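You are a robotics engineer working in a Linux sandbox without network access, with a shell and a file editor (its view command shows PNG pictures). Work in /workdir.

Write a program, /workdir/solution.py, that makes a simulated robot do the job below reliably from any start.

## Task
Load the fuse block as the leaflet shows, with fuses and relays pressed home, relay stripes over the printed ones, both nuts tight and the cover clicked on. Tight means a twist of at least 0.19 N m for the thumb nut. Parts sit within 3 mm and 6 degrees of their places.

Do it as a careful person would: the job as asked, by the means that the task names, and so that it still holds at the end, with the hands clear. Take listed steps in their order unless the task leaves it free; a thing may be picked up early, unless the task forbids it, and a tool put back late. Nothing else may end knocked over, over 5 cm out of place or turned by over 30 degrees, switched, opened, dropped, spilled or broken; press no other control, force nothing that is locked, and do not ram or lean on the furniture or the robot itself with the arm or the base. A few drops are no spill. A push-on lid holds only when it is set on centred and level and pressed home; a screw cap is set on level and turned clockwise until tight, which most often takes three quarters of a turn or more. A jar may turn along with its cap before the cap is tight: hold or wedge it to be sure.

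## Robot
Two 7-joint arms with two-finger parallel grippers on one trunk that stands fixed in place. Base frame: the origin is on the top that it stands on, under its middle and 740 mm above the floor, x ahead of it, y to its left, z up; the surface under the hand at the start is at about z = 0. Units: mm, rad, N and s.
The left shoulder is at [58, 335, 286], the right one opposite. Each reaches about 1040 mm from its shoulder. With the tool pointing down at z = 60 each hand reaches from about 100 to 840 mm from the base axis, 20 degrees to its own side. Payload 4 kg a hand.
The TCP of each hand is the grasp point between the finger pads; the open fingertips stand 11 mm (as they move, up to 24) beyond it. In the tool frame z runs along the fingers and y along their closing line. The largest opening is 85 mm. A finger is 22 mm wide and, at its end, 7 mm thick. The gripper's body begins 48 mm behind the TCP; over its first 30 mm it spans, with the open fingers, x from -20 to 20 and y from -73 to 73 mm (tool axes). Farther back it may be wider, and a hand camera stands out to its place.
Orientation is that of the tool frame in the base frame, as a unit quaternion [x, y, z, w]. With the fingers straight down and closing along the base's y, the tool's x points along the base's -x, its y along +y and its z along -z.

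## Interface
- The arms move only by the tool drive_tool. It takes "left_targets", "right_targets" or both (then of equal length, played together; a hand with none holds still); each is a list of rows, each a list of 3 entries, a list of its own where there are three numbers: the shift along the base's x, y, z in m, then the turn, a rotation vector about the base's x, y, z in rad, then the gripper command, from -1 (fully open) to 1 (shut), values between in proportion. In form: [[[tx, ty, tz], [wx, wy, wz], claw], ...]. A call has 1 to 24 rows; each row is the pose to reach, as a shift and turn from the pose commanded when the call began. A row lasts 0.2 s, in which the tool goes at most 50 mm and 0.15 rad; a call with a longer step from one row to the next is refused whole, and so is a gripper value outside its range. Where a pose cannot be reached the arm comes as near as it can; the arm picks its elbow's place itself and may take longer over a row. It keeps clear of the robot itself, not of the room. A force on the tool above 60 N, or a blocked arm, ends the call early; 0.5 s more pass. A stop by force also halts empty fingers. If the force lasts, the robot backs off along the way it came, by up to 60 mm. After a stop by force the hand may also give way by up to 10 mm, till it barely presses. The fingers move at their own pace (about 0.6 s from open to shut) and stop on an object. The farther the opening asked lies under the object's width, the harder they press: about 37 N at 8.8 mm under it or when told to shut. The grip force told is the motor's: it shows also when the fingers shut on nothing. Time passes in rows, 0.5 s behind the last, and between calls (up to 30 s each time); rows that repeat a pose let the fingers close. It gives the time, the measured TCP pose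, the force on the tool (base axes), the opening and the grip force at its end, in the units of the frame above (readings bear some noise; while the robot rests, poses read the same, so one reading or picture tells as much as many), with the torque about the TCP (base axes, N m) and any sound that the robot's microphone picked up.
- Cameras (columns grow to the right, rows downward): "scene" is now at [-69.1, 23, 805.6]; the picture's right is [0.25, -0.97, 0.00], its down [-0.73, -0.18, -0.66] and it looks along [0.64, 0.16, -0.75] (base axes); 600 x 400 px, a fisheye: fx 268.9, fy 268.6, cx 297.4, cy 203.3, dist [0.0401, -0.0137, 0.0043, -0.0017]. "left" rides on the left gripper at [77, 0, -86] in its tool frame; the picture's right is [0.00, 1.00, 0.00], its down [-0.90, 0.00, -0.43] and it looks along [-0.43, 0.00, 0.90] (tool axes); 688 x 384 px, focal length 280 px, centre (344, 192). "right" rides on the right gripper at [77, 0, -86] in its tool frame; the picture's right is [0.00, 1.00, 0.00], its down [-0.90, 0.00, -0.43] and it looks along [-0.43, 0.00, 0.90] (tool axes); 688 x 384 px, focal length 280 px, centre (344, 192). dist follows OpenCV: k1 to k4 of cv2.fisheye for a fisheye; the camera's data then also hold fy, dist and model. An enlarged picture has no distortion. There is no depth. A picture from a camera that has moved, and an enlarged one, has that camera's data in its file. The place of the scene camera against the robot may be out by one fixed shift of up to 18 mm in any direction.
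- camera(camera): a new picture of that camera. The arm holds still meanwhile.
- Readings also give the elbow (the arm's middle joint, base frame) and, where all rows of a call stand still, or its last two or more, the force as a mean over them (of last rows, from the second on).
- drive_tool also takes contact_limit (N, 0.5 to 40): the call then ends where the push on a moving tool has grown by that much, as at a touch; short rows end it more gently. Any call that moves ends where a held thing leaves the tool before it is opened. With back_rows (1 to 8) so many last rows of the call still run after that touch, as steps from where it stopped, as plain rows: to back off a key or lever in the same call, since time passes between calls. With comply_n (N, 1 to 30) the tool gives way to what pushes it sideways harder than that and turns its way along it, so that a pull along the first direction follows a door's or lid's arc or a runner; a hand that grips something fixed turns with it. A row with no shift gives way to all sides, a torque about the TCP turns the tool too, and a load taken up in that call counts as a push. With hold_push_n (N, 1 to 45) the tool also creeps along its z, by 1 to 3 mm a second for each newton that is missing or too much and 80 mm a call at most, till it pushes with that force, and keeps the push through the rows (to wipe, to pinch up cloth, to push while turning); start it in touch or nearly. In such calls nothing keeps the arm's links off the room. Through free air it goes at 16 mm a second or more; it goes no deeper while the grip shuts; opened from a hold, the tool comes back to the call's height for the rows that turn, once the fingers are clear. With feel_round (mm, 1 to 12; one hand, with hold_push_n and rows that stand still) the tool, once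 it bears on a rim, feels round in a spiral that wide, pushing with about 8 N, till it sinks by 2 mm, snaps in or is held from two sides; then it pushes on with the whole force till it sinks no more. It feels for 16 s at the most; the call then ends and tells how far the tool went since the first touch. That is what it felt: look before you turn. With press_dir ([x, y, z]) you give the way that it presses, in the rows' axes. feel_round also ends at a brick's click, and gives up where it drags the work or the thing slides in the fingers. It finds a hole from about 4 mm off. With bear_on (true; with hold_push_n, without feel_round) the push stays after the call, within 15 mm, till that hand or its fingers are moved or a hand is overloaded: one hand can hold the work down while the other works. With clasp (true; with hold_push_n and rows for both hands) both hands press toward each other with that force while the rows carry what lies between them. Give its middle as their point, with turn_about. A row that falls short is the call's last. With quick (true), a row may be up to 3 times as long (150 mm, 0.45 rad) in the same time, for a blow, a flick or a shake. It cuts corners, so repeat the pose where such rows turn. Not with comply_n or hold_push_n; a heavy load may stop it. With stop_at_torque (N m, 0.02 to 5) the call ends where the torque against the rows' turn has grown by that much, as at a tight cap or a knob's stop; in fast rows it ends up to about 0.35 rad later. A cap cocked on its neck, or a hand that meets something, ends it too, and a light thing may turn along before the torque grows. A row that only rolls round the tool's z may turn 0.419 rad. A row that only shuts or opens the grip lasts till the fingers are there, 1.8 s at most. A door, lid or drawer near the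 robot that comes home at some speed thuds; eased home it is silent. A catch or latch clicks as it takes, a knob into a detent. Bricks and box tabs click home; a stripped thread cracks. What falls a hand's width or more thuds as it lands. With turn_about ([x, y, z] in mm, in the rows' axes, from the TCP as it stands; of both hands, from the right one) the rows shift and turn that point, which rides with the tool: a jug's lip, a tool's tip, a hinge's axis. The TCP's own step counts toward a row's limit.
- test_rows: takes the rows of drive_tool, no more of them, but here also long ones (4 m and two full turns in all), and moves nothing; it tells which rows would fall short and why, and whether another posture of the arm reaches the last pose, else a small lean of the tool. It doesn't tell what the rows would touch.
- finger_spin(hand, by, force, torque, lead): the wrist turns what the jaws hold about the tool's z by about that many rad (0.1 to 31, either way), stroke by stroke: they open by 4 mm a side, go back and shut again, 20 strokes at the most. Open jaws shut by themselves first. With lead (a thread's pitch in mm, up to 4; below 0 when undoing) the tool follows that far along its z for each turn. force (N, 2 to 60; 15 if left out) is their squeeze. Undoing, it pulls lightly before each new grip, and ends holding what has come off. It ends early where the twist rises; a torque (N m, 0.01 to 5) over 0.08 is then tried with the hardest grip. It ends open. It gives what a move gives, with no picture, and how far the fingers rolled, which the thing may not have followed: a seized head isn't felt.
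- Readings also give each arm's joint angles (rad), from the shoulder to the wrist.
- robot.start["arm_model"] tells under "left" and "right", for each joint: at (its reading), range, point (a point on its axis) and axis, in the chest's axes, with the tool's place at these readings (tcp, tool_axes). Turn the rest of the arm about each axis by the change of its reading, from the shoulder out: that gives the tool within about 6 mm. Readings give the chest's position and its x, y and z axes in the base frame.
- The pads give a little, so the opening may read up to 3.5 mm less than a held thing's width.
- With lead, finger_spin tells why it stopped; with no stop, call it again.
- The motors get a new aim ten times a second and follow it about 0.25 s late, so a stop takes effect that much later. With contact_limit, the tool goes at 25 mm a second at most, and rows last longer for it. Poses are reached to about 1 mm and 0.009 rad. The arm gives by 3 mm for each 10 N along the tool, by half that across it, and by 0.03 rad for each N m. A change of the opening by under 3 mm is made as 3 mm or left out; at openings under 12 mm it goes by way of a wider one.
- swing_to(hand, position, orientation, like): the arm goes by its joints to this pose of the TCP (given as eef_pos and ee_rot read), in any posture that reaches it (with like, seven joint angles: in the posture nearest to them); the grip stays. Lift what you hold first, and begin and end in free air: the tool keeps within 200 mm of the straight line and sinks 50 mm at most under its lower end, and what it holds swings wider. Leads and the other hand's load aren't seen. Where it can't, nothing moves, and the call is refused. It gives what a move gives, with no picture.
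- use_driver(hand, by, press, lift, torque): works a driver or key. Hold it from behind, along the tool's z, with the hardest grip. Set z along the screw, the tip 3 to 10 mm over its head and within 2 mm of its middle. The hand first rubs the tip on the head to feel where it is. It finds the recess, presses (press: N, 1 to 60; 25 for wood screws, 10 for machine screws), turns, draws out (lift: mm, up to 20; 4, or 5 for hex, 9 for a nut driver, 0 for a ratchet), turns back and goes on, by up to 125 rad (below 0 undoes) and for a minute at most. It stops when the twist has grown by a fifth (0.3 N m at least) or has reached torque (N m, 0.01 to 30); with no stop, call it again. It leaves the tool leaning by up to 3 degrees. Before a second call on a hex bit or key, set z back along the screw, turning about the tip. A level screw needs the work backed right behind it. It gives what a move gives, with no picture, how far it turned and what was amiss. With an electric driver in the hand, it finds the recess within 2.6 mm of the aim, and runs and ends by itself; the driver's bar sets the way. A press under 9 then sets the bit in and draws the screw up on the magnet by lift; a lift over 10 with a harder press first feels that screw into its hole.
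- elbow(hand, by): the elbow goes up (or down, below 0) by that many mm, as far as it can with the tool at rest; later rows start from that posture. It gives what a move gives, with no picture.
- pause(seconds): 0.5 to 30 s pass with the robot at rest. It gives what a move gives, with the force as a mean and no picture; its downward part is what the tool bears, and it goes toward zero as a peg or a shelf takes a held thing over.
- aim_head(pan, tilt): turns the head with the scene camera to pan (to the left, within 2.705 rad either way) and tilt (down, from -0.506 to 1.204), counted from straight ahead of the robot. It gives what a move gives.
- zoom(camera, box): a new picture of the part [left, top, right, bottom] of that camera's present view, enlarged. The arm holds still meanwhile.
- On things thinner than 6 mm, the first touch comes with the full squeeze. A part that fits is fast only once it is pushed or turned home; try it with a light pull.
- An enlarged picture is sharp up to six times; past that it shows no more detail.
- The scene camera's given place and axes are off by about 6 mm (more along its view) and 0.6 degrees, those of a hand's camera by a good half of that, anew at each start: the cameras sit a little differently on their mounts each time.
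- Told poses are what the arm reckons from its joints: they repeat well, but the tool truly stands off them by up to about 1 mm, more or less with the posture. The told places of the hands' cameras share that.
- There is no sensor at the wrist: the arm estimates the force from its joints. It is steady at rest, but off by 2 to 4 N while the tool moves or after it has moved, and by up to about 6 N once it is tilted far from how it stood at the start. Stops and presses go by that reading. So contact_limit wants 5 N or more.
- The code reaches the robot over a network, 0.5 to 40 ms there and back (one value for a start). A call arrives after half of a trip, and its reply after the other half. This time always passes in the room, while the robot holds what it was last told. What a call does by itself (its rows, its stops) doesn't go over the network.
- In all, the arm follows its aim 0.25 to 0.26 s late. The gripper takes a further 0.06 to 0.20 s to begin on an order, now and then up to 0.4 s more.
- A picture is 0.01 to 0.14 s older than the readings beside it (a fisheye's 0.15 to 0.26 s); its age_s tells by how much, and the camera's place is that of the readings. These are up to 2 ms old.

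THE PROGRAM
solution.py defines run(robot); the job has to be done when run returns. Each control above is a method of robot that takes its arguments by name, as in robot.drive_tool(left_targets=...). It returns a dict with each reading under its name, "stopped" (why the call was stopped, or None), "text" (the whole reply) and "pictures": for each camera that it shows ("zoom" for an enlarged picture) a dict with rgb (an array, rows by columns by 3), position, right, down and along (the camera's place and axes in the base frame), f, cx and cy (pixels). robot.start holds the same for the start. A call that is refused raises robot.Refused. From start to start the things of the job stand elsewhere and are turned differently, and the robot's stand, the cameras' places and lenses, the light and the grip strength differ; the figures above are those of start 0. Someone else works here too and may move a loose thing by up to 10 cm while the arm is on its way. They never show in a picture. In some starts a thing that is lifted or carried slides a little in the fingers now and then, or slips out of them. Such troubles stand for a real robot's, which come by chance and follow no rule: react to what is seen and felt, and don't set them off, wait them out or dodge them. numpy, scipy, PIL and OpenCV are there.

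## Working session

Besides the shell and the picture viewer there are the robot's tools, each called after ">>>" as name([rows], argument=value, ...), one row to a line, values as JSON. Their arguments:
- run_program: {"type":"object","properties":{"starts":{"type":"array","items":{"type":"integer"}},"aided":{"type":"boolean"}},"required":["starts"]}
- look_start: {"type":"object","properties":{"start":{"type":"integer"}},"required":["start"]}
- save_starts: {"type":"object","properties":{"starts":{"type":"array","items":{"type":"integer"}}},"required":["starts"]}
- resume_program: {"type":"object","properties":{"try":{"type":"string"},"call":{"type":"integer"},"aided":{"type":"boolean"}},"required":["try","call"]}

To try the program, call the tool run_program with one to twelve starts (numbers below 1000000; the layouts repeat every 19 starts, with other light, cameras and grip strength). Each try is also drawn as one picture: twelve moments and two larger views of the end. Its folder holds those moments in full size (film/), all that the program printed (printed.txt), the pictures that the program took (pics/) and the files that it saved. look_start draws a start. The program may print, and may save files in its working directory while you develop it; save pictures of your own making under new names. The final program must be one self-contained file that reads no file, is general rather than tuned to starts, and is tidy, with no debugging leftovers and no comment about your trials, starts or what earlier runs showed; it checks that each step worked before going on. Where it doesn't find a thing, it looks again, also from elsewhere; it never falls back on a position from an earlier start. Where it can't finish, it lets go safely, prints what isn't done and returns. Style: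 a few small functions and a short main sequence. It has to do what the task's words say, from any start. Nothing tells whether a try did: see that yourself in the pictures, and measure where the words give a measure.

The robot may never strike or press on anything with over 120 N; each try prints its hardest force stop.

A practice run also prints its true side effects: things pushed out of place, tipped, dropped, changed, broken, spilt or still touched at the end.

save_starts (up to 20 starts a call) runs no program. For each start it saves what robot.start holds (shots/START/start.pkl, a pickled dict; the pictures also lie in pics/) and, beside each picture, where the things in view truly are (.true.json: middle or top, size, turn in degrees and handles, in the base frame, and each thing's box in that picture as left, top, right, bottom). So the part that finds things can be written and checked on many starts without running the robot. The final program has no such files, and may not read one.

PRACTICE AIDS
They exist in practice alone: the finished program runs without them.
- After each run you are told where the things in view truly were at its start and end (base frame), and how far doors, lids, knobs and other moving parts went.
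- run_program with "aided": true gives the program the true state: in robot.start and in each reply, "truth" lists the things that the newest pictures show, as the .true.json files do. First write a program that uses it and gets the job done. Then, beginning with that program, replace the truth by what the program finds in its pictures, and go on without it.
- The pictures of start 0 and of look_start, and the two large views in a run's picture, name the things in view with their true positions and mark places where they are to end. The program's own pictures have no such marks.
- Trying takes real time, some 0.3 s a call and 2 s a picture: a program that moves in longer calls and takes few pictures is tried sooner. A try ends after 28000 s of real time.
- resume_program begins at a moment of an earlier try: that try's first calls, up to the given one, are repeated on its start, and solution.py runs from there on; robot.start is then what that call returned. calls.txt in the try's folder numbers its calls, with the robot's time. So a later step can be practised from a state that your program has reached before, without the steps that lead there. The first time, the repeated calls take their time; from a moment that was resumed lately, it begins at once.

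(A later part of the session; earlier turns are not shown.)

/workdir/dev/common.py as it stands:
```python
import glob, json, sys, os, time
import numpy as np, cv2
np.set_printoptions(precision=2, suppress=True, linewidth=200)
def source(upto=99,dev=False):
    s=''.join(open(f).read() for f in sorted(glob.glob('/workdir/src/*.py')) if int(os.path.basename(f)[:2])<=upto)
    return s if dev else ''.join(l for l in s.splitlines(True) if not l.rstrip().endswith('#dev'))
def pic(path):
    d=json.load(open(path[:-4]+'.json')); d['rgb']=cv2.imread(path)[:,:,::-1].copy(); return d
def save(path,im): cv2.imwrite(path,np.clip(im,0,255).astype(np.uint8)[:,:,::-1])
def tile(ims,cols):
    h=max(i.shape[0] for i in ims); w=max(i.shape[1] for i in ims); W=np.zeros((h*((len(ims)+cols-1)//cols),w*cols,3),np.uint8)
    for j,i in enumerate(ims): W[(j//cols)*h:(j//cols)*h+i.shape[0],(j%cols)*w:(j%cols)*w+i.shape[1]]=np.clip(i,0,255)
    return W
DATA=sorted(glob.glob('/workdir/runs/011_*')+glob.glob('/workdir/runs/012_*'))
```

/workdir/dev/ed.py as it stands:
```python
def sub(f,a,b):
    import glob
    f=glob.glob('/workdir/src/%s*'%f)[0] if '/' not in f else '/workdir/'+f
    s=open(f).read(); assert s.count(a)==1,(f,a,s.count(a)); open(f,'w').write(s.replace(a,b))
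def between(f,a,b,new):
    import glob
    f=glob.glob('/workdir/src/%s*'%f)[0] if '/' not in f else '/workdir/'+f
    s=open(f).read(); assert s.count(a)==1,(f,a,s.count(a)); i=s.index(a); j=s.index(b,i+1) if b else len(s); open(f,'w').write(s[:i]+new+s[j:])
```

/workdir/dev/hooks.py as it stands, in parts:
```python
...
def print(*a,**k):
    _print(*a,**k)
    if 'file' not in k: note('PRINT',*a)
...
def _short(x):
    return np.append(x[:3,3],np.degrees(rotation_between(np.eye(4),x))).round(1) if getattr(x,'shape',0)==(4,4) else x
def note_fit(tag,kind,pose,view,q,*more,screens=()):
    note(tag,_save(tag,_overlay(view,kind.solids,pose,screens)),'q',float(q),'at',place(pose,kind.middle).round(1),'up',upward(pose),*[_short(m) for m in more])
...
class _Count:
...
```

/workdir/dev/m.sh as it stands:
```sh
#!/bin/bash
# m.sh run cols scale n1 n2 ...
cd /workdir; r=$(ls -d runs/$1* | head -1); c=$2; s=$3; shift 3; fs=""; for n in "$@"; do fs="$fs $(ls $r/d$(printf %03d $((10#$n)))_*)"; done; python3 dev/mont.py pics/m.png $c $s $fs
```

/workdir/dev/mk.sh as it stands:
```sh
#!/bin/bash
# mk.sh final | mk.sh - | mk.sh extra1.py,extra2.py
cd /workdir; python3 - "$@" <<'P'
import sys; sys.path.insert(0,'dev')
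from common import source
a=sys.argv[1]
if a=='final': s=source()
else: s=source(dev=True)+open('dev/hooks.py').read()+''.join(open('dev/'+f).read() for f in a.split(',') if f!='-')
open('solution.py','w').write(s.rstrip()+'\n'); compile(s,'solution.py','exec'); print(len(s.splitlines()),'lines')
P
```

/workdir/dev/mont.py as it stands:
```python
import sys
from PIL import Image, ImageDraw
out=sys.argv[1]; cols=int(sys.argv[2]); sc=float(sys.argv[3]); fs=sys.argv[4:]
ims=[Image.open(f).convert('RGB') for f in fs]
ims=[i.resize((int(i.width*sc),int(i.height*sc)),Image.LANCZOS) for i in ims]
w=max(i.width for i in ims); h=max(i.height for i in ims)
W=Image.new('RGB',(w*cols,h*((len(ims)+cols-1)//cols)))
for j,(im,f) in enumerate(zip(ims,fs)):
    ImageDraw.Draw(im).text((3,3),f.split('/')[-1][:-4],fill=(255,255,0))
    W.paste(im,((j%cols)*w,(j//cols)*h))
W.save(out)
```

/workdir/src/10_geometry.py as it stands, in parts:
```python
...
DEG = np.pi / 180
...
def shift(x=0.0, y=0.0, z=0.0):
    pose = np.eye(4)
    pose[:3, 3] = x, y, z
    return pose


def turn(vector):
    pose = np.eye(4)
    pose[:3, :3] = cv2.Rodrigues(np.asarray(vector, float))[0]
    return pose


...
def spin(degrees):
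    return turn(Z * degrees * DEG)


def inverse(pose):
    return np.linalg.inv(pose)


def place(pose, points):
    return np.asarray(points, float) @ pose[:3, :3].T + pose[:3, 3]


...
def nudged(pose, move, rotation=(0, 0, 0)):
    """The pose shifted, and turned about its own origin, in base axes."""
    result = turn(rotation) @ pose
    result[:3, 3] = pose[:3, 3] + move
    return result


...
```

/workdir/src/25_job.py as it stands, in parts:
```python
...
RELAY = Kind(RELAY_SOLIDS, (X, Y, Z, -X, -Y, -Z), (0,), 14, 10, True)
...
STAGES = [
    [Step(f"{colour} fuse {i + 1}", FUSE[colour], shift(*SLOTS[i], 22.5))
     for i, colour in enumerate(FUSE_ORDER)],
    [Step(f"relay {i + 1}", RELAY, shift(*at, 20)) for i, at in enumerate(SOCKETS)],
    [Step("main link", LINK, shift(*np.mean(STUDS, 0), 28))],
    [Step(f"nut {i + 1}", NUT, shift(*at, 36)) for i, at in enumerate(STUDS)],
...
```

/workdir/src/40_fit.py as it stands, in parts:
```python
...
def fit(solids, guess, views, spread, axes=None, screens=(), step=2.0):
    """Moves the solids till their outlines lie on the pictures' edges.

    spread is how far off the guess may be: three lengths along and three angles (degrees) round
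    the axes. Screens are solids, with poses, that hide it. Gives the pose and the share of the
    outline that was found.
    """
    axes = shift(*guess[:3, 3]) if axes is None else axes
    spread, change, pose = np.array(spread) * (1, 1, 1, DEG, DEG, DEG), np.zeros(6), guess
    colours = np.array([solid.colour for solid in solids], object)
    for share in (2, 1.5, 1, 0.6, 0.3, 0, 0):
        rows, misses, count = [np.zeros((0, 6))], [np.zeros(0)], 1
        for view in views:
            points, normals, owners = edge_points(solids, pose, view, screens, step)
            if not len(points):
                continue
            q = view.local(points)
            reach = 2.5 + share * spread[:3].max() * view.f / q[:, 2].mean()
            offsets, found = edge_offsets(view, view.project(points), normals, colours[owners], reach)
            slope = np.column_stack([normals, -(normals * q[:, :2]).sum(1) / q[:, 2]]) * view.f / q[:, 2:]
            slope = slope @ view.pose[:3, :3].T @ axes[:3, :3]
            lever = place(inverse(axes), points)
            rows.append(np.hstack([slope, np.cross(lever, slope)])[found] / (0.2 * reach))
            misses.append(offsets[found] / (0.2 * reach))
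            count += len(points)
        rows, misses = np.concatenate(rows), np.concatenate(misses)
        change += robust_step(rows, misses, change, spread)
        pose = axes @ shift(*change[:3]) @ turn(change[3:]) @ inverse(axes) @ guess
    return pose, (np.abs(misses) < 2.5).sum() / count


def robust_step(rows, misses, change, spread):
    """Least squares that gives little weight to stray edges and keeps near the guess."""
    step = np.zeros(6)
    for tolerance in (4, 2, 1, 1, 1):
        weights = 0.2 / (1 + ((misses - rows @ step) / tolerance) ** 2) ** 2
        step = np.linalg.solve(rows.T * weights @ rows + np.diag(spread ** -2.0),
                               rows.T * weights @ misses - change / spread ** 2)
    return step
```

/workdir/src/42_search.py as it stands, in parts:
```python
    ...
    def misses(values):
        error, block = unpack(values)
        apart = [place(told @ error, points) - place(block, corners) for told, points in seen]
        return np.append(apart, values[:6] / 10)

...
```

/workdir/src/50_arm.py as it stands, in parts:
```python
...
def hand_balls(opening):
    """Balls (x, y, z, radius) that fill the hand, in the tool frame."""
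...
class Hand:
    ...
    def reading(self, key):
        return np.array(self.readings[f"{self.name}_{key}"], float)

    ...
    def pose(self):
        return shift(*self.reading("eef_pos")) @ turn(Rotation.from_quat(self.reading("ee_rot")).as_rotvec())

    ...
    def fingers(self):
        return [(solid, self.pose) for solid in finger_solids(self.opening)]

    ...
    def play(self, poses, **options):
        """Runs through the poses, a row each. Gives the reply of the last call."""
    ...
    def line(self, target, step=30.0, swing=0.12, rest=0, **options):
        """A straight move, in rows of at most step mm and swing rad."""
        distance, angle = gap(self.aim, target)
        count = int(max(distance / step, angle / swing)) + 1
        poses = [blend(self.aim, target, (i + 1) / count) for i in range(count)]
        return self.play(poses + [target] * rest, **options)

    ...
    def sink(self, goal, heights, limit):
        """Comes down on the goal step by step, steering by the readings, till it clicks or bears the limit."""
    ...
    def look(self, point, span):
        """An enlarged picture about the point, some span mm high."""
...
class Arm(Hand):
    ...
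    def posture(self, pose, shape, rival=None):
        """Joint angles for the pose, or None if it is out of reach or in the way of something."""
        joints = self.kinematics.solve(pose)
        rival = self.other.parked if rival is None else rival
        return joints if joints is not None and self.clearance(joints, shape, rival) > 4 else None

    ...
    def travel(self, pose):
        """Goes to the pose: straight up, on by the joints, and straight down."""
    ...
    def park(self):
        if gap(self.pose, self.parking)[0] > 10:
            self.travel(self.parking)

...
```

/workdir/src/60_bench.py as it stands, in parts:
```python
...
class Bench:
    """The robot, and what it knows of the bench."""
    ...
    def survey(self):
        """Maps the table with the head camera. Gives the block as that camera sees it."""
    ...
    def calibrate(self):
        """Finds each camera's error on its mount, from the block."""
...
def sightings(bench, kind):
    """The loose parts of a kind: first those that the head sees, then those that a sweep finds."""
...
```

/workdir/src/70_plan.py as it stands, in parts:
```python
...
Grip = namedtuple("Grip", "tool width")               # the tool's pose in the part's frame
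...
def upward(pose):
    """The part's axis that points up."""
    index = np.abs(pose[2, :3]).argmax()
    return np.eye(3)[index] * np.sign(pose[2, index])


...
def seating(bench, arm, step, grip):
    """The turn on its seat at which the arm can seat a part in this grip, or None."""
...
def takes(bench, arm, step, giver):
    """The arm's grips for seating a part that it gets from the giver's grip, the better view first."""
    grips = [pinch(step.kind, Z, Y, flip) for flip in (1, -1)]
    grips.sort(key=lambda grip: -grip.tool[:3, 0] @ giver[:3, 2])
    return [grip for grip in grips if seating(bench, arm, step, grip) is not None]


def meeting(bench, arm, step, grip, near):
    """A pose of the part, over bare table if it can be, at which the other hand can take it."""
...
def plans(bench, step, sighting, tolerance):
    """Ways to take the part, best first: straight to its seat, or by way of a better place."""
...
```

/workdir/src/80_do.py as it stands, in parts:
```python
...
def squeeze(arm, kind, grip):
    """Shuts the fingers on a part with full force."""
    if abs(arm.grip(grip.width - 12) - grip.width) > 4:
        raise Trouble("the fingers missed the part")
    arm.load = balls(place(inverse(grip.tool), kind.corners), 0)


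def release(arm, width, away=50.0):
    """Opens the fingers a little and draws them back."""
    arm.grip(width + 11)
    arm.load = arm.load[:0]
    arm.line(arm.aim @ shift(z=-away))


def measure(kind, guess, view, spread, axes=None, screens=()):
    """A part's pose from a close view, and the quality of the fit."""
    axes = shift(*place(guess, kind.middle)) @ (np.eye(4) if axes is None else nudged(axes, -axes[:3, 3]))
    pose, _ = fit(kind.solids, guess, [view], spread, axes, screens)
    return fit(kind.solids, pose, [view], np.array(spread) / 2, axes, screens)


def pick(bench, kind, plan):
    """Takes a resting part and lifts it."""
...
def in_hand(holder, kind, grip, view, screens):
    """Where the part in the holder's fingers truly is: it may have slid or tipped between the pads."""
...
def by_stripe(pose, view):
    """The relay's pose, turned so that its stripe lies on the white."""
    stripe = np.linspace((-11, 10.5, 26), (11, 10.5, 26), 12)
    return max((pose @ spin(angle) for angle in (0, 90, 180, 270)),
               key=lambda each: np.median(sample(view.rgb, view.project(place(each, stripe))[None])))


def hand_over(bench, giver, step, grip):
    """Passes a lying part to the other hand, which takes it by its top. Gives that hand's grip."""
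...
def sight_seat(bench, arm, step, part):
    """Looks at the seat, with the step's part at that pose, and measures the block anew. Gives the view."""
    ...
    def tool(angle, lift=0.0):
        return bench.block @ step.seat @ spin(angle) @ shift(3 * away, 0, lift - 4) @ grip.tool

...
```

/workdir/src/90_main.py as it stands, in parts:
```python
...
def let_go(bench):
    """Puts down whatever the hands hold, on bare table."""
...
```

View /workdir/pics/m.png

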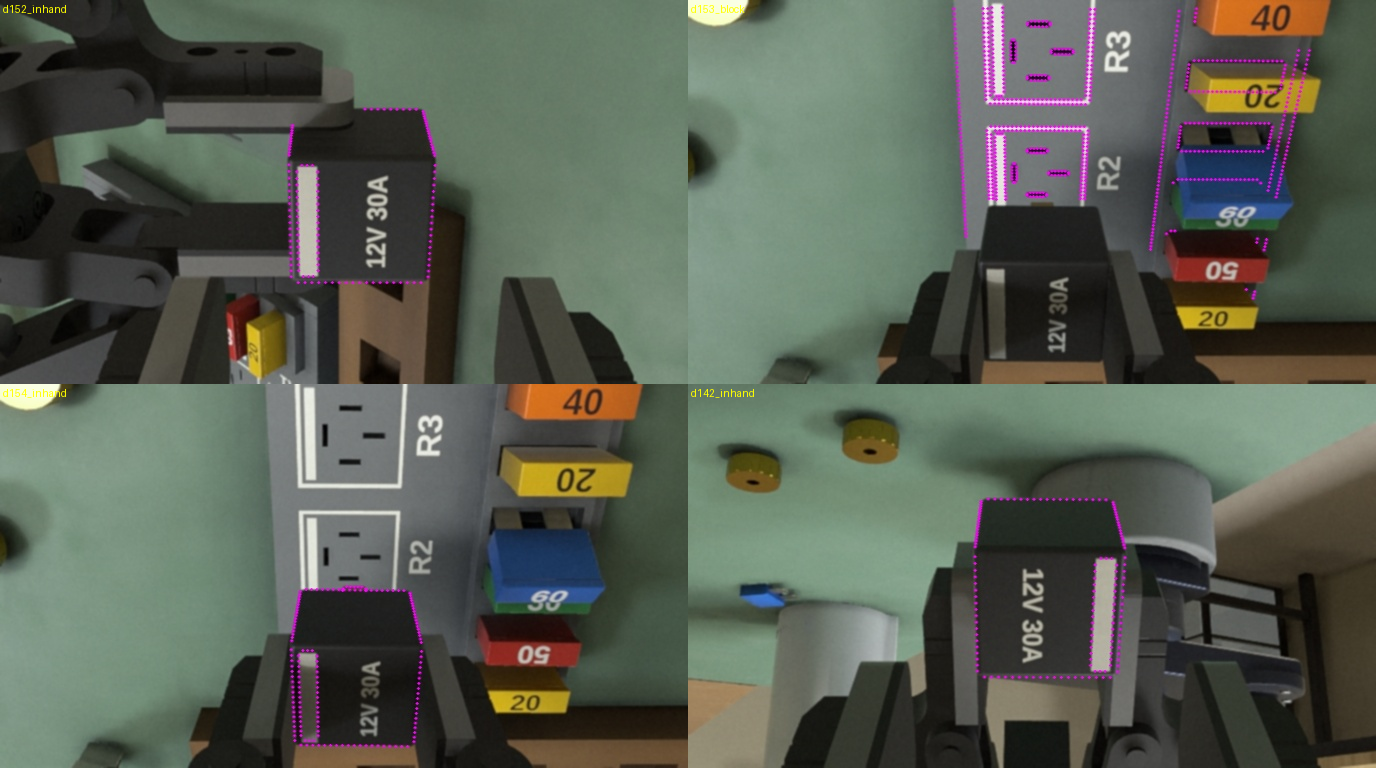

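```bash
cd /workdir; dev/m.sh 024 2 1.0 151 141 150 145; grep -n -i -E 'relay' runs/024_start0/log.txt | head -8 | cut -c1-160
```

```text
430:[946|1372] PLAN relay 1 right w 28.0 m 6 z [ 0.  0. -1.] landing None
585:[1139|1566] PRINT relay 1 the part does not go in
589:[1157|1595] PLAN relay 1 left w 28.0 m 6 z [ 0.  0. -1.] landing None
593:[1185|1651] PRINT relay 1 stopped (right hand): the held thing left the tool; the commanded pose is now the measured one
597:[1194|1670] PLAN relay 1 right w 28.0 m 3 z [-0.64  0.28 -0.71] landing (array([ 509., -179.,   14.]), array([0., 1., 0.]))
600:[1200|1684] PRINT relay 1 the fingers came down on something
604:[1210|1701] PLAN relay 2 right w 28.0 m 6 z [-0.64  0.28 -0.71] landing (array([ 200., -217.,   14.]), array([0., 1., 0.]))
610:[1234|1744] PLAN relay 2 left w 28.0 m 6 z [ 0.  0. -1.] landing None
```

View /workdir/pics/m.png

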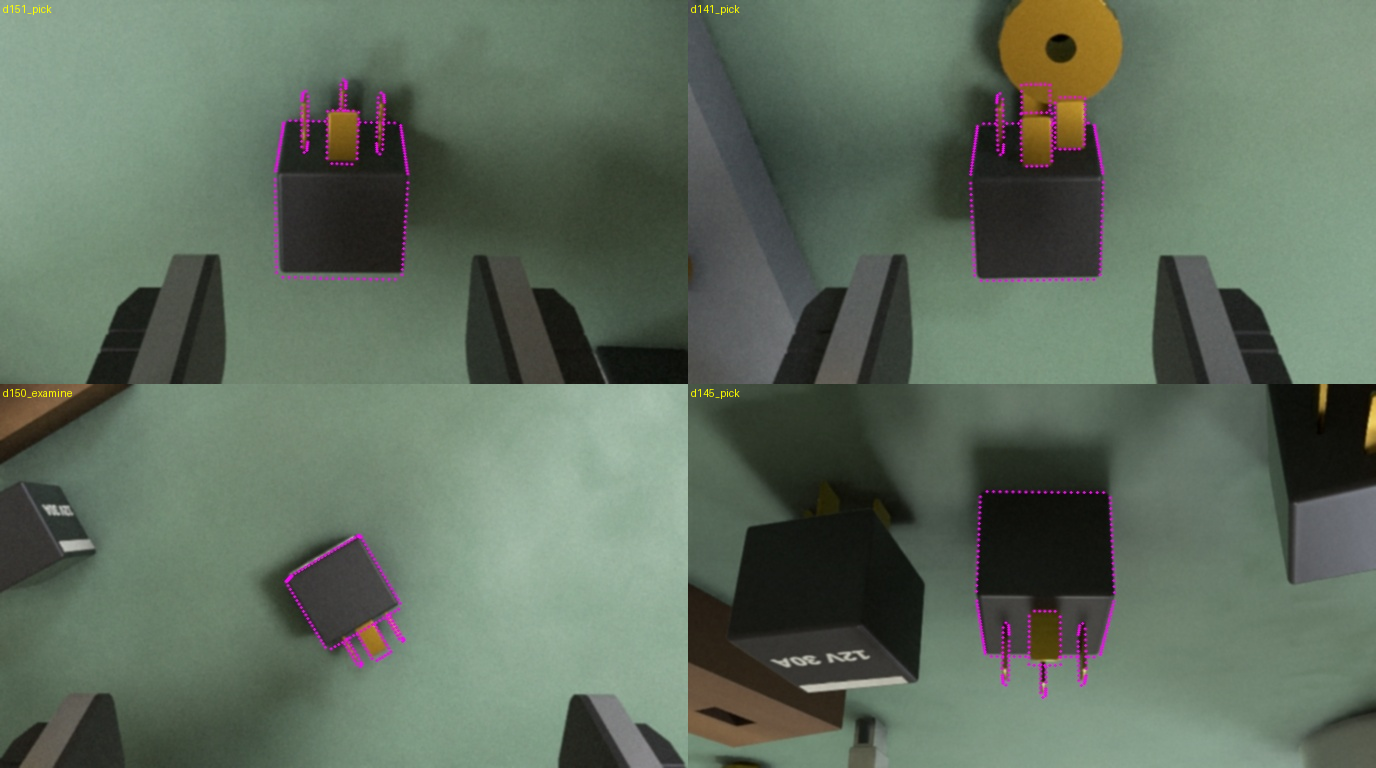

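```bash
cd /workdir; cat > dev/y3.py <<'E'
def fetch(b,step):
    for _ in range(4):
        b.survey()
        plan=next((p for s in islice(sightings(b,step.kind),3) for p in plans(b,step,s,15) if p.landing is None),None)
        arm,grip=plan.arm,plan.grip
        try:
            pick(b,step.kind,plan)
            if upward(plan.pose)[2]<1: arm,grip=arm.other,hand_over(b,arm,step,grip)
            return arm,grip
        except Trouble as t: print(t); let_go(b)
def probe(b,step,offs,final):
    arm,grip=fetch(b,step); kind=step.kind
    seat=step.seat@spin(seating(b,arm,step,grip)); hover=shift(z=18)
    arm.travel(shift(z=45)@b.block@seat@grip.tool)
    sight_seat(b,arm,step,arm.pose@inverse(grip.tool))
    for o in offs+[(0,0)]:
        arm.line(hover@b.block@seat@grip.tool)
        old=b.block; view=sight_seat(b,arm,step,arm.pose@inverse(grip.tool))
        g=inverse(grip.tool); now=inverse(arm.pose)@in_hand(arm,kind,grip,view,arm.fingers())
        goal=b.block@shift(*o)@seat@grip.tool
        arm.line(hover@goal)
        arm.sink(goal,np.arange(17,-3,-2.),5)
        d=inverse(b.block@step.seat)@arm.pose@inverse(grip.tool)
        print(o,'at',d[:3,3].round(1),'F',arm.reading('ft_force'),'| block moved',_short(inverse(old)@b.block)[[0,1,2,5]],'inhand',_short(grip.tool@now)[[0,1,2,4]])
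        if o!=(0,0) : arm.line(shift(z=18)@goal,step=4)
    final(b,arm,goal)
    release(arm,grip.width); sight_seat(b,arm,step,b.block@step.seat); arm.park()
def hard(b,arm,goal):
    h=(arm.aim-goal)[2,3]
    for k in range(16):
        h-=2; r=arm.play([shift(z=h)@goal])
        print('press',round(h,1),(arm.pose-goal)[:3,3].round(1),arm.reading('ft_force'),'click' in r['text'] or 'snap' in r['text'])
        if arm.reading('ft_force')[2]>48 or 'click' in r['text'] or 'snap' in r['text']: break
    arm.line(shift(z=(arm.pose-goal)[2,3])@goal)
def run(robot):
    b=Bench(_Count(robot)); b.calibrate()
    offs=[(x,0) for x in (.7,-.7,1.4,-1.4,2.1,-2.1,3,-3,5)]+[(0,y) for y in (.7,-.7,1.4,-1.4,2.1,-2.1,3)]
    probe(b,STAGES[1][1],offs,hard)
    probe(b,STAGES[0][0],offs,hard)
    b.survey()
E
dev/mk.sh y3.py
```

```text
1500 lines
```

>>> run_program(starts=[0])

```text
start 0: the program crashed; ended at 416 s after 367 calls; force stops 1, the hardest at 60 N; side effects: relay is still touched; picture: runs/025_start0/film.png
truly, at the start (base frame, mm): fuse block middle [329.0, 52.0, 23.0], turned 91.0 degrees; main fuse link middle [446.0, -267.0, 8.0], turned 30.0 degrees; fuse puller middle [177.0, -112.0, 19.0], turned 72.0 degrees; yellow fuse middle [222.0, -29.0, 5.0], turned 156.0 degrees; red fuse middle [65.0, 109.0, 5.0], turned 162.0 degrees; green fuse middle [186.0, 418.0, 5.0], turned -39.0 degrees; blue fuse middle [389.0, 447.0, 5.0], turned 63.0 degrees; yellow fuse middle [463.0, 266.0, 5.0], turned -34.0 degrees; orange fuse middle [407.0, 65.0, 5.0], turned 13.0 degrees; green fuse middle [438.0, 171.0, 5.0], turned -6.0 degrees; red fuse middle [163.0, 125.0, 5.0], turned -83.0 degrees; blue fuse middle [126.0, 280.0, 5.0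], turned 42.0 degrees; relay middle [289.0, -298.0, 14.0], turned -2.0 degrees; relay middle [480.0, -164.0, 14.0], turned -128.0 degrees; relay middle [199.0, 91.0, 14.0], turned -101.0 degrees; thumb nut middle [149.0, -5.0, 7.0], turned 159.0 degrees
truly, at the end (base frame, mm): fuse block middle [329.0, 52.0, 23.0], turned 91.0 degrees; main fuse link middle [446.0, -267.0, 8.0], turned 30.0 degrees; yellow fuse middle [222.0, -29.0, 5.0], turned 156.0 degrees; red fuse middle [65.0, 109.0, 5.0], turned 162.0 degrees; green fuse middle [186.0, 418.0, 5.0], turned -39.0 degrees; blue fuse middle [389.0, 447.0, 5.0], turned 63.0 degrees; yellow fuse middle [463.0, 266.0, 5.0], turned -34.0 degrees; orange fuse middle [407.0, 65.0, 5.0], turned 13.0 degrees; green fuse middle [438.0, 171.0, 5.0], turned -6.0 degrees; red fuse middle [163.0, 125.0, 5.0], turned -83.0 degrees; blue fuse middle [126.0, 280.0, 5.0], turned 42.0 degrees; relay middle [289.0, -298.0, 14.0], turned -2.0 degrees; relay middle [300.0, -3.0, 39.0], turned 90.0 degrees; relay middle [199.0, 91.0, 14.0], turned -101.0 degrees; thumb nut middle [149.0, -5.0, 7.0], turned 159.0 degrees; thumb nut middle [189.0, 60.0, 7.0], turned -172.0 degrees
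 [-1.9 -0.4 -1.8  3.1]
(5, 0) at [5.  0.3 5.6] F [0.3 0.4 5. ] | block moved [-0.1  0.  -0.1 -0.1] inhand [-1.8 -0.2 -1.9  2.7]
(0, 0.7) at [0.2 0.6 9.4] F [-0.2  1.6  9.2] | block moved [-0.3 -0.   0.2  0. ] inhand [-1.9 -0.2 -1.5  3.5]
(0, -0.7) at [ 0.  -0.6  9.4] F [-0.1 -0.3  5.4] | block moved [-0.1 -0.1 -0.   0. ] inhand [-1.9 -0.1 -2.   3.1]
(0, 1.4) at [-0.3  1.4  9.2] F [1.4 0.8 5. ] | block moved [-0.1 -0.2  0.  -0. ] inhand [-2.  -0.3 -1.4  3.6]
(0, -1.4) at [-0.2 -1.5  9.5] F [-1.   0.7 10. ] | block moved [ 0.1  0.1 -0.1  0. ] inhand [-1.7 -0.2 -2.2  3.6]
(0, 2.1) at [0.  2.1 8.8] F [0.  1.2 8.6] | block moved [-0.1  0.5  0.5  0. ] inhand [-2.1 -0.2 -1.9  3.4]
(0, -2.1) at [-0.2 -2.5  9.3] F [0.3 0.2 9. ] | block moved [ 0.  -0.5 -0.4 -0.1] inhand [-1.9 -0.1 -2.   3.3]
(0, 3) at [-0.1  2.2  9.2] F [0.3 1.7 9. ] | block moved [0.1 0.1 0.  0.1] inhand [-2.2  0.1 -1.8  3.7]
(0, 0) at [-0.1 -0.   9.4] F [0.5 0.4 9.7] | block moved [ 0.1  0.  -0.2 -0.1] inhand [-1.8 -0.2 -2.1  3.3]
press 3.0 [ 0.  -0.2  9.4] [-0.2  1.2 13.8] False
press 1.0 [ 0.1 -0.4  9.4] [-1.2  2.7 18.8] False
press -1.0 [ 0.1 -0.3  9.4] [-1.7  2.4 22.9] False
press -3.0 [ 0.2 -0.5  9.3] [-2.8  4.4 27.2] False
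press -5.0 [ 0.3 -0.9  9. ] [-3.4  3.6 30.5] False
press -7.0 [ 0.4 -1.5  8.6] [-4.1  4.4 34.9] False
press -9.0 [ 0.4 -1.5  8.5] [-4.4  4.2 37.5] False
press -11.0 [ 0.4 -1.5  8.4] [-5.   5.5 41.8] False
press -13.0 [ 0.6 -1.7  6.6] [-5.6  6.  42.5] False
press -15.0 [ 0.4 -1.9  4.6] [-5.3  6.  42.2] False
press -17.0 [ 0.5 -2.5  2.2] [-3.9  5.  42. ] False
press -19.0 [ 0.4 -2.6  0.6] [-5.   4.4 42.5] False
press -21.0 [ 0.6 -2.8 -1.1] [-3.8  4.3 42.5] False
Traceback (most recent call last):
  File "solution.py", line 1498, in run
    probe(b,STAGES[1][1],offs,hard)
    ~~~~~^^^^^^^^^^^^^^^^^^^^^^^^^^
  File "solution.py", line 1486, in probe
    final(b,arm,goal)
    ~~~~~^^^^^^^^^^^^
  File "solution.py", line 1491, in hard
    h-=2; r=arm.play([shift(z=h)@goal])
            ~~~~~~~~^^^^^^^^^^^^^^^^^^^
  File "solution.py", line 660, in play
    raise Trouble(reply["stopped"])
<run_path>.Trouble: stopped in row 1 (left hand): the force on the tool passed its limit at 60 N (the readings are from after the stop); the commanded pose is now the measured one
```

```bash
cd /workdir; head -12 runs/025_start0/printed.txt | cut -c1-150; grep -E 'in hand' runs/025_start0/log.txt | head -3 | cut -c1-150; ls runs/025_start0/*.jpg | wc -l; ls runs/025_start0/ | sed -n '2,10p'
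```

```text
the fingers missed the part
(0.7, 0) at [ 0.8 -0.3  9.5] F [-0.1  0.2  5. ] | block moved [ 1.   0.5 -1.   0.1] inhand [-1.7 -0.6 -2.   3.5]
(-0.7, 0) at [-0.6 -0.3  9.6] F [0.5 0.3 4.3] | block moved [-0.2 -0.2  0.2 -0. ] inhand [-1.7 -0.5 -1.8  3.4]
(1.4, 0) at [ 1.1 -0.4  9.6] F [ 0.3 -0.6  8.1] | block moved [-0.3  0.  -0.  -0. ] inhand [-2.1 -0.1 -1.8  3.1]
(-1.4, 0) at [-1.5  0.1  9.2] F [-1.1  2.2  8. ] | block moved [ 0.2 -0.1  0.1  0. ] inhand [-1.8 -0.4 -1.9  3.5]
(2.1, 0) at [ 2.  -0.2  9.3] F [0.  0.  5.4] | block moved [-0.2  0.1  0.1  0. ] inhand [-2.2 -0.4 -2.   3.7]
(-2.1, 0) at [-1.8 -0.   9.4] F [-0.5  2.1  9.5] | block moved [ 0.3 -0.1 -0.2 -0. ] inhand [-1.6 -0.2 -1.8  3.4]
(3, 0) at [3.  0.4 9.3] F [0.4 0.6 5. ] | block moved [-0.2  0.   0.1 -0. ] inhand [-1.8 -0.1 -1.8  3.7]
(-3, 0) at [-3.3 -0.   9.5] F [-0.2  1.   4.4] | block moved [0.2 0.1 0.1 0.1] inhand [-1.9 -0.4 -1.8  3.1]
(5, 0) at [5.  0.3 5.6] F [0.3 0.4 5. ] | block moved [-0.1  0.  -0.1 -0.1] inhand [-1.8 -0.2 -1.9  2.7]
(0, 0.7) at [0.2 0.6 9.4] F [-0.2  1.6  9.2] | block moved [-0.3 -0.   0.2  0. ] inhand [-1.9 -0.2 -1.5  3.5]
(0, -0.7) at [ 0.  -0.6  9.4] F [-0.1 -0.3  5.4] | block moved [-0.1 -0.1 -0.   0. ] inhand [-1.9 -0.1 -2.   3.1]
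[59|128] in hand d005 q 0.83 at [ 531.4 -287.   135.1] up [1. 0. 0.] [ 2.8  1.  -7.2 -0.4 -5.5  0.5]
[95|207] in hand d009 q 0.91 at [ 351.  -225.2  138. ] up [1. 0. 0.] [ 2.8  1.5 -3.2  0.9 -2.5  0.2]
[108|231] in hand d012 q 0.92 at [300.2   0.9  49. ] up [0. 0. 1.] [-1.7 -0.6 -2.  -0.6  3.5  0.3]
44
d001_survey.jpg
d002_survey.jpg
d003_examine.jpg
d004_pick.jpg
d005_inhand.jpg
d006_survey.jpg
d007_examine.jpg
d008_pick.jpg
d009_inhand.jpg
```

```bash
cd /workdir; cat > /tmp/e.py <<'E'
from ed import *
sub('40','''    spread, change, pose = np.array(spread) * (1, 1, 1, DEG, DEG, DEG), np.zeros(6), guess
''','''    spread, change, pose = np.append(np.array(spread) * (1, 1, 1, DEG, DEG, DEG), 1.0), np.zeros(7), guess
''')
sub('40','[np.zeros((0, 6))]','[np.zeros((0, 7))]')
sub('40','''            rows.append(np.hstack([slope, np.cross(lever, slope)])[found] / (0.2 * reach))
            misses.append(offsets[found] / (0.2 * reach))
''','''            rows.append(np.column_stack([slope, np.cross(lever, slope), owners == 0])[found] / (0.2 * reach))
            misses.append((offsets - change[6] * (owners == 0))[found] / (0.2 * reach))
''')
sub('40','turn(change[3:])','turn(change[3:6])')
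sub('40','    step = np.zeros(6)','    step = np.zeros_like(change)')
sub('40','''    outline that was found.
''','''    outline that was found. A seventh unknown is the halo, in pixels, round the first solid.
''')
sub('40','    return pose, (np.abs(misses)','    fit.halo = change[6]  #dev\n    return pose, (np.abs(misses)')
E
PYTHONPATH=dev python3 /tmp/e.py
cat > dev/y4.py <<'E'
import pickle
DATA=[]
def keep(tag,**k):
    for v in k.get('views',[]): v.rgb=v.rgb.astype(np.float16)
    DATA.append((tag,{a:([vars(v).copy() for v in b] if a=='views' else b) for a,b in k.items()})); pickle.dump(DATA,open('data.pkl','wb'))
    for v in k.get('views',[]): v.rgb=v.rgb.astype(np.float32)
def hand_over(bench, giver, step, grip):
    taker, kind = giver.other, step.kind
    pose = meeting(bench, giver, step, grip, giver.pose[:3, 3])
    giver.travel(pose @ grip.tool)
    take = [take for take in takes(bench, taker, step, grip.tool)
               if taker.posture(pose @ take.tool, hand_balls(take.width + 14), giver.joints) is not None][0]
    taker.width = take.width + 14
    taker.travel(pose @ shift(z=45) @ take.tool)
    views=[];tools=[]
    for d in ((0,0,0),(-45,0,0),(0,45,0),(0,-45,0)):
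        taker.line(pose @ shift(z=45) @ take.tool@shift(*d)); views.append(taker.look(place(pose, kind.middle), 70)); tools.append(taker.pose)
    taker.line(pose @ shift(z=45) @ take.tool)
    prior=giver.pose@inverse(grip.tool); scr=giver.fingers()
    if kind is RELAY: prior=by_stripe(prior,views[0])
    ax=nudged(giver.pose,place(prior,kind.middle)-giver.pose[:3,3])
    pose,q=fit(kind.solids,prior,views,(2,2,2,.7,2,.7),ax,scr); pose,q=fit(kind.solids,pose,views,(1,1,1,.7,2,.7),ax,scr)
    for v in views: note_fit('multi',kind,pose,v,q,inverse(prior)@pose,fit.halo,screens=scr)
    keep('hand',name=step.name,views=views,prior=prior,pose=pose,giver=giver.pose,go=giver.opening,tools=tools,to=taker.opening)
    taker.line(pose @ shift(z=25) @ take.tool)
    taker.line(pose @ take.tool, step=5, contact_limit=8)
    squeeze(taker, kind, take)
    take=Grip(inverse(pose)@taker.pose,take.width)
    v=taker.look(place(pose, kind.middle), 70); keep('both',name=step.name,views=[v],pose=pose,tool=taker.pose,o=taker.opening)
    release(giver, grip.width)
    v=taker.look(place(pose, kind.middle), 70); keep('own',name=step.name,views=[v],pose=taker.pose@inverse(take.tool),tool=taker.pose,o=taker.opening)
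    print(step.name,'opening',taker.opening,giver.opening)
    giver.park()
    return take
def fetch(b,step):
    for _ in range(4):
        b.survey()
        plan=next((p for s in islice(sightings(b,step.kind),3) for p in plans(b,step,s,15) if p.landing is None),None)
        arm,grip=plan.arm,plan.grip
        try:
            pick(b,step.kind,plan)
            if upward(plan.pose)[2]<1: arm,grip=arm.other,hand_over(b,arm,step,grip)
            return arm,grip
        except Trouble as t: print(t); let_go(b)
def probe(b,step,offs,final):
    arm,grip=fetch(b,step); kind=step.kind
    seat=step.seat@spin(seating(b,arm,step,grip)); hover=shift(z=20)
    arm.travel(shift(z=45)@b.block@seat@grip.tool)
    sight_seat(b,arm,step,arm.pose@inverse(grip.tool))
    for i,o in enumerate(offs):
        arm.line(hover@b.block@seat@grip.tool)
        old=b.block; view=sight_seat(b,arm,step,arm.pose@inverse(grip.tool))
        g=arm.pose@inverse(grip.tool); now,q=measure(kind,g,view,(2,1,.2,.5,2,.5),arm.pose,arm.fingers()); note_fit('own',kind,now,view,q,screens=arm.fingers())
        if i<2: keep('hover',name=step.name,views=[view],pose=g,tool=arm.pose,o=arm.opening,block=b.block)
        goal=b.block@shift(*o)@seat@grip.tool
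        arm.line(hover@goal)
        arm.sink(goal,np.arange(17,0,-2.),5)
        d=inverse(b.block@step.seat)@arm.pose@inverse(grip.tool)
        print(o,'at',d[:3,3].round(1),'F',arm.reading('ft_force'),'| block moved',_short(inverse(old)@b.block)[[0,1,2,5]],'inhand',_short(inverse(g)@now)[[0,1,2,4]])
        if i<len(offs)-1: arm.line(shift(z=20)@goal,step=4)
    final(b,arm,goal,step,grip)
    release(arm,grip.width); old=b.block; sight_seat(b,arm,step,b.block@step.seat); print('block moved',_short(inverse(old)@b.block)); arm.park(); b.seated.append(step)
def hard(b,arm,goal,*a):
    h=(arm.aim-goal)[2,3]
    for k in range(12):
        h-=2; r=arm.play([shift(z=h)@goal])
        print('press',round(h,1),(arm.pose-goal)[:3,3].round(1),arm.reading('ft_force'),'click' in r['text'] or 'snap' in r['text'])
        if arm.reading('ft_force')[2]>34 or 'click' in r['text'] or 'snap' in r['text']: break
    arm.line(shift(z=(arm.pose-goal)[2,3])@goal)
def feel(b,arm,goal,step,grip):
    r=arm.play([arm.aim]*3,hold_push_n=22,feel_round=3); arm.aim=arm.pose
    print('FEEL',(inverse(b.block@step.seat)@arm.pose@inverse(grip.tool))[:3,3],arm.reading('ft_force'),[l for l in r['text'].splitlines() if not l.startswith(('left_','right_','chest','head','time','left j','right j'))])
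def run(robot):
    b=Bench(_Count(robot)); b.calibrate()
    offs=[(x,0) for x in (0,.7,-.7,1.4,-1.4,2.1,-2.1,4)]+[(0,y) for y in (1,-1,2,-2)]+[(0,0)]
    probe(b,STAGES[0][0],offs,hard)
    probe(b,STAGES[1][1],offs,hard)
    probe(b,STAGES[0][2],[(2,0)],feel)
    probe(b,STAGES[1][0],[(2,1)],feel)
    b.survey()
E
dev/mk.sh y4.py
```

```text
1541 lines
```

>>> run_program(starts=[0])

```text
start 0: the program ran to its end; ended at 687 s after 600 calls; force stops 0; side effects: none; picture: runs/026_start0/film.png
truly, at the start (base frame, mm): fuse block middle [329.0, 52.0, 23.0], turned 91.0 degrees; main fuse link middle [446.0, -267.0, 8.0], turned 30.0 degrees; fuse puller middle [177.0, -112.0, 19.0], turned 72.0 degrees; yellow fuse middle [222.0, -29.0, 5.0], turned 156.0 degrees; red fuse middle [65.0, 109.0, 5.0], turned 162.0 degrees; green fuse middle [186.0, 418.0, 5.0], turned -39.0 degrees; blue fuse middle [389.0, 447.0, 5.0], turned 63.0 degrees; yellow fuse middle [463.0, 266.0, 5.0], turned -34.0 degrees; orange fuse middle [407.0, 65.0, 5.0], turned 13.0 degrees; green fuse middle [438.0, 171.0, 5.0], turned -6.0 degrees; red fuse middle [163.0, 125.0, 5.0], turned -83.0 degrees; blue fuse middle [126.0, 280.0, 5.0], turned 42.0 degrees; relay middle [289.0, -298.0, 14.0], turned -2.0 degrees; relay middle [480.0, -164.0, 14.0], turned -128.0 degrees; relay middle [199.0, 91.0, 14.0], turned -101.0 degrees; thumb nut middle [149.0, -5.0, 7.0], turned 159.0 degrees
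truly, at the end (base frame, mm): fuse block middle [326.0, 48.0, 23.0], turned 91.0 degrees; main fuse link middle [446.0, -267.0, 8.0], turned 30.0 degrees; fuse puller middle [177.0, -112.0, 19.0], turned 72.0 degrees; yellow fuse middle [360.0, -42.0, 33.0], turned 91.0 degrees; red fuse middle [65.0, 109.0, 5.0], turned 162.0 degrees; green fuse middle [186.0, 418.0, 5.0], turned -39.0 degrees; blue fuse middle [389.0, 447.0, 5.0], turned 63.0 degrees; yellow fuse middle [507.0, 201.0, 5.0], turned -2.0 degrees; orange fuse middle [407.0, 65.0, 5.0], turned 13.0 degrees; green fuse middle [359.0, -3.0, 27.0], turned -89.0 degrees; red fuse middle [163.0, 125.0, 5.0], turned -83.0 degrees; blue fuse middle [126.0, 280.0, 5.0], turned 42.0 degrees; relay middle [289.0, -298.0, 14.0], turned -2.0 degrees; relay middle [298.0, -5.0, 39.0], turned 91.0 degrees; relay middle [298.0, -42.0, 28.0], turned 92.0 degrees; thumb nut middle [149.0, -5.0, 7.0], turned 159.0 degrees
-4.4 -0.1 -0.1  0.3]
(-0.7, 0) at [-0.9  0.3 11.5] F [-0.2 -0.1  9. ] | block moved [-0.2 -0.1 -0.1 -0. ] inhand [-4.4 -0.2 -0.1 -0.2]
(1.4, 0) at [ 1.3 -0.  11.5] F [0.3 0.8 5.1] | block moved [ 0.   0.1 -0.1  0. ] inhand [-4.5 -0.3 -0.2 -0.6]
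(-1.4, 0) at [-1.7 -0.2 11.4] F [-1.2  1.6  9.6] | block moved [ 0.2  0.  -0.  -0. ] inhand [-4.2 -0.3 -0.1 -1.2]
(2.1, 0) at [ 2.4 -0.4 11.5] F [-1.2  0.1  5.2] | block moved [-0.3 -0.3 -0.2  0. ] inhand [-4.8 -0.3 -0.1 -0. ]
(-2.1, 0) at [-2.5 -0.1 11.3] F [-1.6  1.4  8.7] | block moved [-0.2  0.4  0.3  0. ] inhand [-4.8 -0.3 -0.1  0.1]
(4, 0) at [4.1 0.2 6.2] F [-1.   3.3  4.6] | block moved [ 0.2 -0.5  0.2 -0. ] inhand [-4.6 -0.6 -0.1 -1.3]
(0, 1) at [ 0.1  1.3 10.9] F [-1.   0.5  8.8] | block moved [-5.2  1.5  0.1  0.8] inhand [-4.2 -0.1 -0.1 -1.1]
(0, -1) at [ 0.  -1.1 11.5] F [-0.4  1.2 10.7] | block moved [-0.4 -0.1 -0.5 -0. ] inhand [-4.5 -0.2 -0.2 -1.3]
(0, 2) at [-0.2  2.2 11.5] F [ 0.  -0.3  5.5] | block moved [0.1 0.1 0.  0.1] inhand [-4.4 -0.  -0.1 -1.5]
(0, -2) at [-0.3 -2.2 11.6] F [-0.6  0.4  4.7] | block moved [-0.1  0.1 -0.1  0. ] inhand [-4.7 -0.4 -0.1 -1.3]
(0, 0) at [ 0.1 -0.2 11.5] F [0.1 0.2 5.4] | block moved [ 0.2 -0.1  0.2 -0.1] inhand [-4.4 -0.3 -0.1 -1.3]
press 7.0 [ 0.   0.  11.5] [0.  1.4 9.7] False
press 5.0 [ 0.1 -0.1 11.4] [-0.6  2.1 14.1] False
press 3.0 [ 0.1 -0.1 11.4] [-1.2  3.  18.6] False
press 1.0 [ 0.1 -0.2 11.4] [-1.7  3.8 22.9] False
press -1.0 [ 0.1 -0.4 11.4] [-2.4  4.6 27.1] False
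press -3.0 [ 0.2 -0.7 11. ] [-3.2  5.4 31.2] False
press -5.0 [ 0.3 -0.7 11. ] [-4.   7.3 36.3] False
block moved [-0.4 -0.2 -0.3  0.   0.   0. ]
green fuse 3 opening 30.1 41.3
(2, 0) at [ 2.2 -0.1 11. ] F [-1.  -1.3  9.6] | block moved [0.3 0.8 0.  0.1] inhand [0.8 1.1 0.  0.3]
FEEL [ 0.79  1.47 -1.27] [ 0.4 -0.7  3.2] ['the right tool went since the first touch: [-1.7, -1.5, -12.5]', 'heard: snap', 'stopped in row 3 (right hand): it sank and bears again, or is held from two sides; the commanded pose is now the measured one']
block moved [ 0.1  0.3 -0.4  0.   0.  -0.3]
relay 1 opening 28.2 38.7
(2, 1) at [ 1.9  0.7 14.6] F [-0.7 -0.8  9.6] | block moved [-0.2  0.4 -0.2  0.1] inhand [-1.  -1.7 -0.1 -0.3]
FEEL [0.38 1.97 3.27] [ 1.  -0.2  1.5] ['the right tool went since the first touch: [-2.0, -1.4, -11.2]', 'heard: snap', 'stopped in row 3 (right hand): it sank and bears again, or is held from two sides; the commanded pose is now the measured one']
block moved [ 0.3  0.6 -0.6  0.   0.  -0.4]
```

```bash
cd /workdir; cut -c1-330 runs/026*/printed.txt | head -48; grep multi runs/026*/log.txt | awk 'NR%4==1' | cut -c1-150
```

```text
stopped in row 6 (left hand): the held thing left the tool; the commanded pose is now the measured one
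yellow fuse 1 opening 30.1 41.3
(0, 0) at [-0.1 -0.1 14.1] F [-0.7  1.1  5.6] | block moved [ 0.5 -0.5 -1.  -0. ] inhand [-3.7  0.  -0.  -2.7]
(0.7, 0) at [ 0.5 -0.3 14.1] F [0.2 1.3 6.4] | block moved [-0.2  0.5  0.   0. ] inhand [-3.8  0.3 -0.  -2.8]
(-0.7, 0) at [-0.8 -0.3 14.2] F [-0.1  1.5  6.5] | block moved [-0.7 -0.2 -0.1  0. ] inhand [-3.6  0.3 -0.  -2.6]
(1.4, 0) at [ 1.1 -0.  14. ] F [-0.5 -1.1  5.5] | block moved [0.3 0.3 0.1 0. ] inhand [-3.9  0.3 -0.  -3.1]
(-1.4, 0) at [-1.4 -0.3 14.3] F [1.  1.2 6.5] | block moved [ 0.3 -0.2 -0.  -0.1] inhand [-3.9  0.  -0.  -2.6]
(2.1, 0) at [ 2.  -0.2  9.6] F [-0.6  1.7  5.6] | block moved [ 0.1 -0.   0.1  0. ] inhand [-3.7  0.5 -0.  -2.5]
(-2.1, 0) at [-2.7 -0.  19.2] F [-1.3  1.   7.9] | block moved [-0.2 -0.3 -0.2 -0.1] inhand [-3.4 -0.2 -0.  -3.6]
(4, 0) at [ 3.6 -0.4 14.5] F [0.6 1.8 5.9] | block moved [ 0.5  0.2 -0.2  0. ] inhand [-3.2  0.1 -0.  -3.5]
(0, 1) at [-0.6  0.7 14.3] F [-1.5 -0.8  5.9] | block moved [-0.5  0.3  0.2  0. ] inhand [-3.4  0.4 -0.  -3.3]
(0, -1) at [-0.9 -1.3 14.6] F [ 0.3 -0.1  4.7] | block moved [-0.  -0.1 -0.4  0. ] inhand [-3.6 -0.  -0.  -3.5]
(0, 2) at [-0.   2.1 14.2] F [-0.1  0.2  6.7] | block moved [0.1 0.2 0.5 0. ] inhand [-3.7  0.4 -0.  -3.7]
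(0, -2) at [-0.2 -2.2 14.4] F [0.7 0.2 7.3] | block moved [-0.2  0.1 -0.4 -0.1] inhand [-3.5  0.5 -0.  -3.7]
(0, 0) at [ 0.2  0.3 14.1] F [-0.7  0.7  7.5] | block moved [ 0.2 -0.4  0.5  0. ] inhand [-3.3  0.1 -0.  -3.6]
press 9.0 [-0.1 -0.  14.1] [-1.4  1.5 11.4] False
press 7.0 [ 0.2 -0.2 13.9] [-2.1  2.4 15.3] False
press 5.0 [ 0.2 -0.3 13.9] [-1.7  3.5 19.1] False
press 3.0 [ 0.3 -1.8 13.6] [-2.3  1.6 20.2] False
press 1.0 [ 0.3 -2.1 13.4] [-2.9  0.9 22.6] False
press -1.0 [ 0.3 -4.2 12.5] [-3.9 -0.1 24.2] False
press -3.0 [ 0.3 -5.4 11.6] [-3.9 -2.  26.4] False
press -5.0 [ 0.4 -6.2 11.1] [-4.6 -2.4 28.1] False
press -7.0 [ 0.3 -7.6 10.2] [-5.  -4.5 30.4] False
press -9.0 [ 0.5 -8.8  9.6] [-4.8 -5.3 31.2] False
press -11.0 [ 1.1 -3.8 -7.2] [-4.7 -9.4 38.8] False
block moved [ 2.5  0.2 -0.   0.   0.   0.2]
relay 2 opening 28.2 38.7
(0, 0) at [-0.  -0.  11.7] F [-1.2  1.2  9.5] | block moved [ 0.7 -0.  -1.2 -0.1] inhand [-4.3 -0.3 -0.1 -1.2]
(0.7, 0) at [ 0.5  0.2 11.4] F [ 0.5 -0.1  8. ] | block moved [-0.2  0.1  0.3  0. ] inhand [-4.4 -0.1 -0.1  0.3]
(-0.7, 0) at [-0.9  0.3 11.5] F [-0.2 -0.1  9. ] | block moved [-0.2 -0.1 -0.1 -0. ] inhand [-4.4 -0.2 -0.1 -0.2]
(1.4, 0) at [ 1.3 -0.  11.5] F [0.3 0.8 5.1] | block moved [ 0.   0.1 -0.1  0. ] inhand [-4.5 -0.3 -0.2 -0.6]
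(-1.4, 0) at [-1.7 -0.2 11.4] F [-1.2  1.6  9.6] | block moved [ 0.2  0.  -0.  -0. ] inhand [-4.2 -0.3 -0.1 -1.2]
(2.1, 0) at [ 2.4 -0.4 11.5] F [-1.2  0.1  5.2] | block moved [-0.3 -0.3 -0.2  0. ] inhand [-4.8 -0.3 -0.1 -0. ]
(-2.1, 0) at [-2.5 -0.1 11.3] F [-1.6  1.4  8.7] | block moved [-0.2  0.4  0.3  0. ] inhand [-4.8 -0.3 -0.1  0.1]
(4, 0) at [4.1 0.2 6.2] F [-1.   3.3  4.6] | block moved [ 0.2 -0.5  0.2 -0. ] inhand [-4.6 -0.6 -0.1 -1.3]
(0, 1) at [ 0.1  1.3 10.9] F [-1.   0.5  8.8] | block moved [-5.2  1.5  0.1  0.8] inhand [-4.2 -0.1 -0.1 -1.1]
(0, -1) at [ 0.  -1.1 11.5] F [-0.4  1.2 10.7] | block moved [-0.4 -0.1 -0.5 -0. ] inhand [-4.5 -0.2 -0.2 -1.3]
(0, 2) at [-0.2  2.2 11.5] F [ 0.  -0.3  5.5] | block moved [0.1 0.1 0.  0.1] inhand [-4.4 -0.  -0.1 -1.5]
(0, -2) at [-0.3 -2.2 11.6] F [-0.6  0.4  4.7] | block moved [-0.1  0.1 -0.1  0. ] inhand [-4.7 -0.4 -0.1 -1.3]
(0, 0) at [ 0.1 -0.2 11.5] F [0.1 0.2 5.4] | block moved [ 0.2 -0.1  0.2 -0.1] inhand [-4.4 -0.3 -0.1 -1.3]
press 7.0 [ 0.   0.  11.5] [0.  1.4 9.7] False
press 5.0 [ 0.1 -0.1 11.4] [-0.6  2.1 14.1] False
press 3.0 [ 0.1 -0.1 11.4] [-1.2  3.  18.6] False
press 1.0 [ 0.1 -0.2 11.4] [-1.7  3.8 22.9] False
press -1.0 [ 0.1 -0.4 11.4] [-2.4  4.6 27.1] False
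press -3.0 [ 0.2 -0.7 11. ] [-3.2  5.4 31.2] False
press -5.0 [ 0.3 -0.7 11. ] [-4.   7.3 36.3] False
[92|160] multi d009 q 0.58 at [ 227.4 -224.7  136.5] up [0. 0. 1.] [ 0.6  0.2 -2.  -0.9  1.6 -0.2] -0.46
[279|341] multi d044 q 0.56 at [ 531.  -283.1  138.2] up [1. 0. 0.] [ 1.2  1.3 -2.1  0.7 -1.3  0.4] -1.46
[503|541] multi d079 q 0.58 at [500.9 360.3 137.3] up [0. 0. 1.] [-2.  -1.1  1.7  0.8  1.7  0.9] -0.72
[566|636] multi d090 q 0.47 at [ 206.7 -209.1  140.3] up [1. 0. 0.] [-0.3 -0.5  2.5  0.9 -0.1  0.9] -1.58
```

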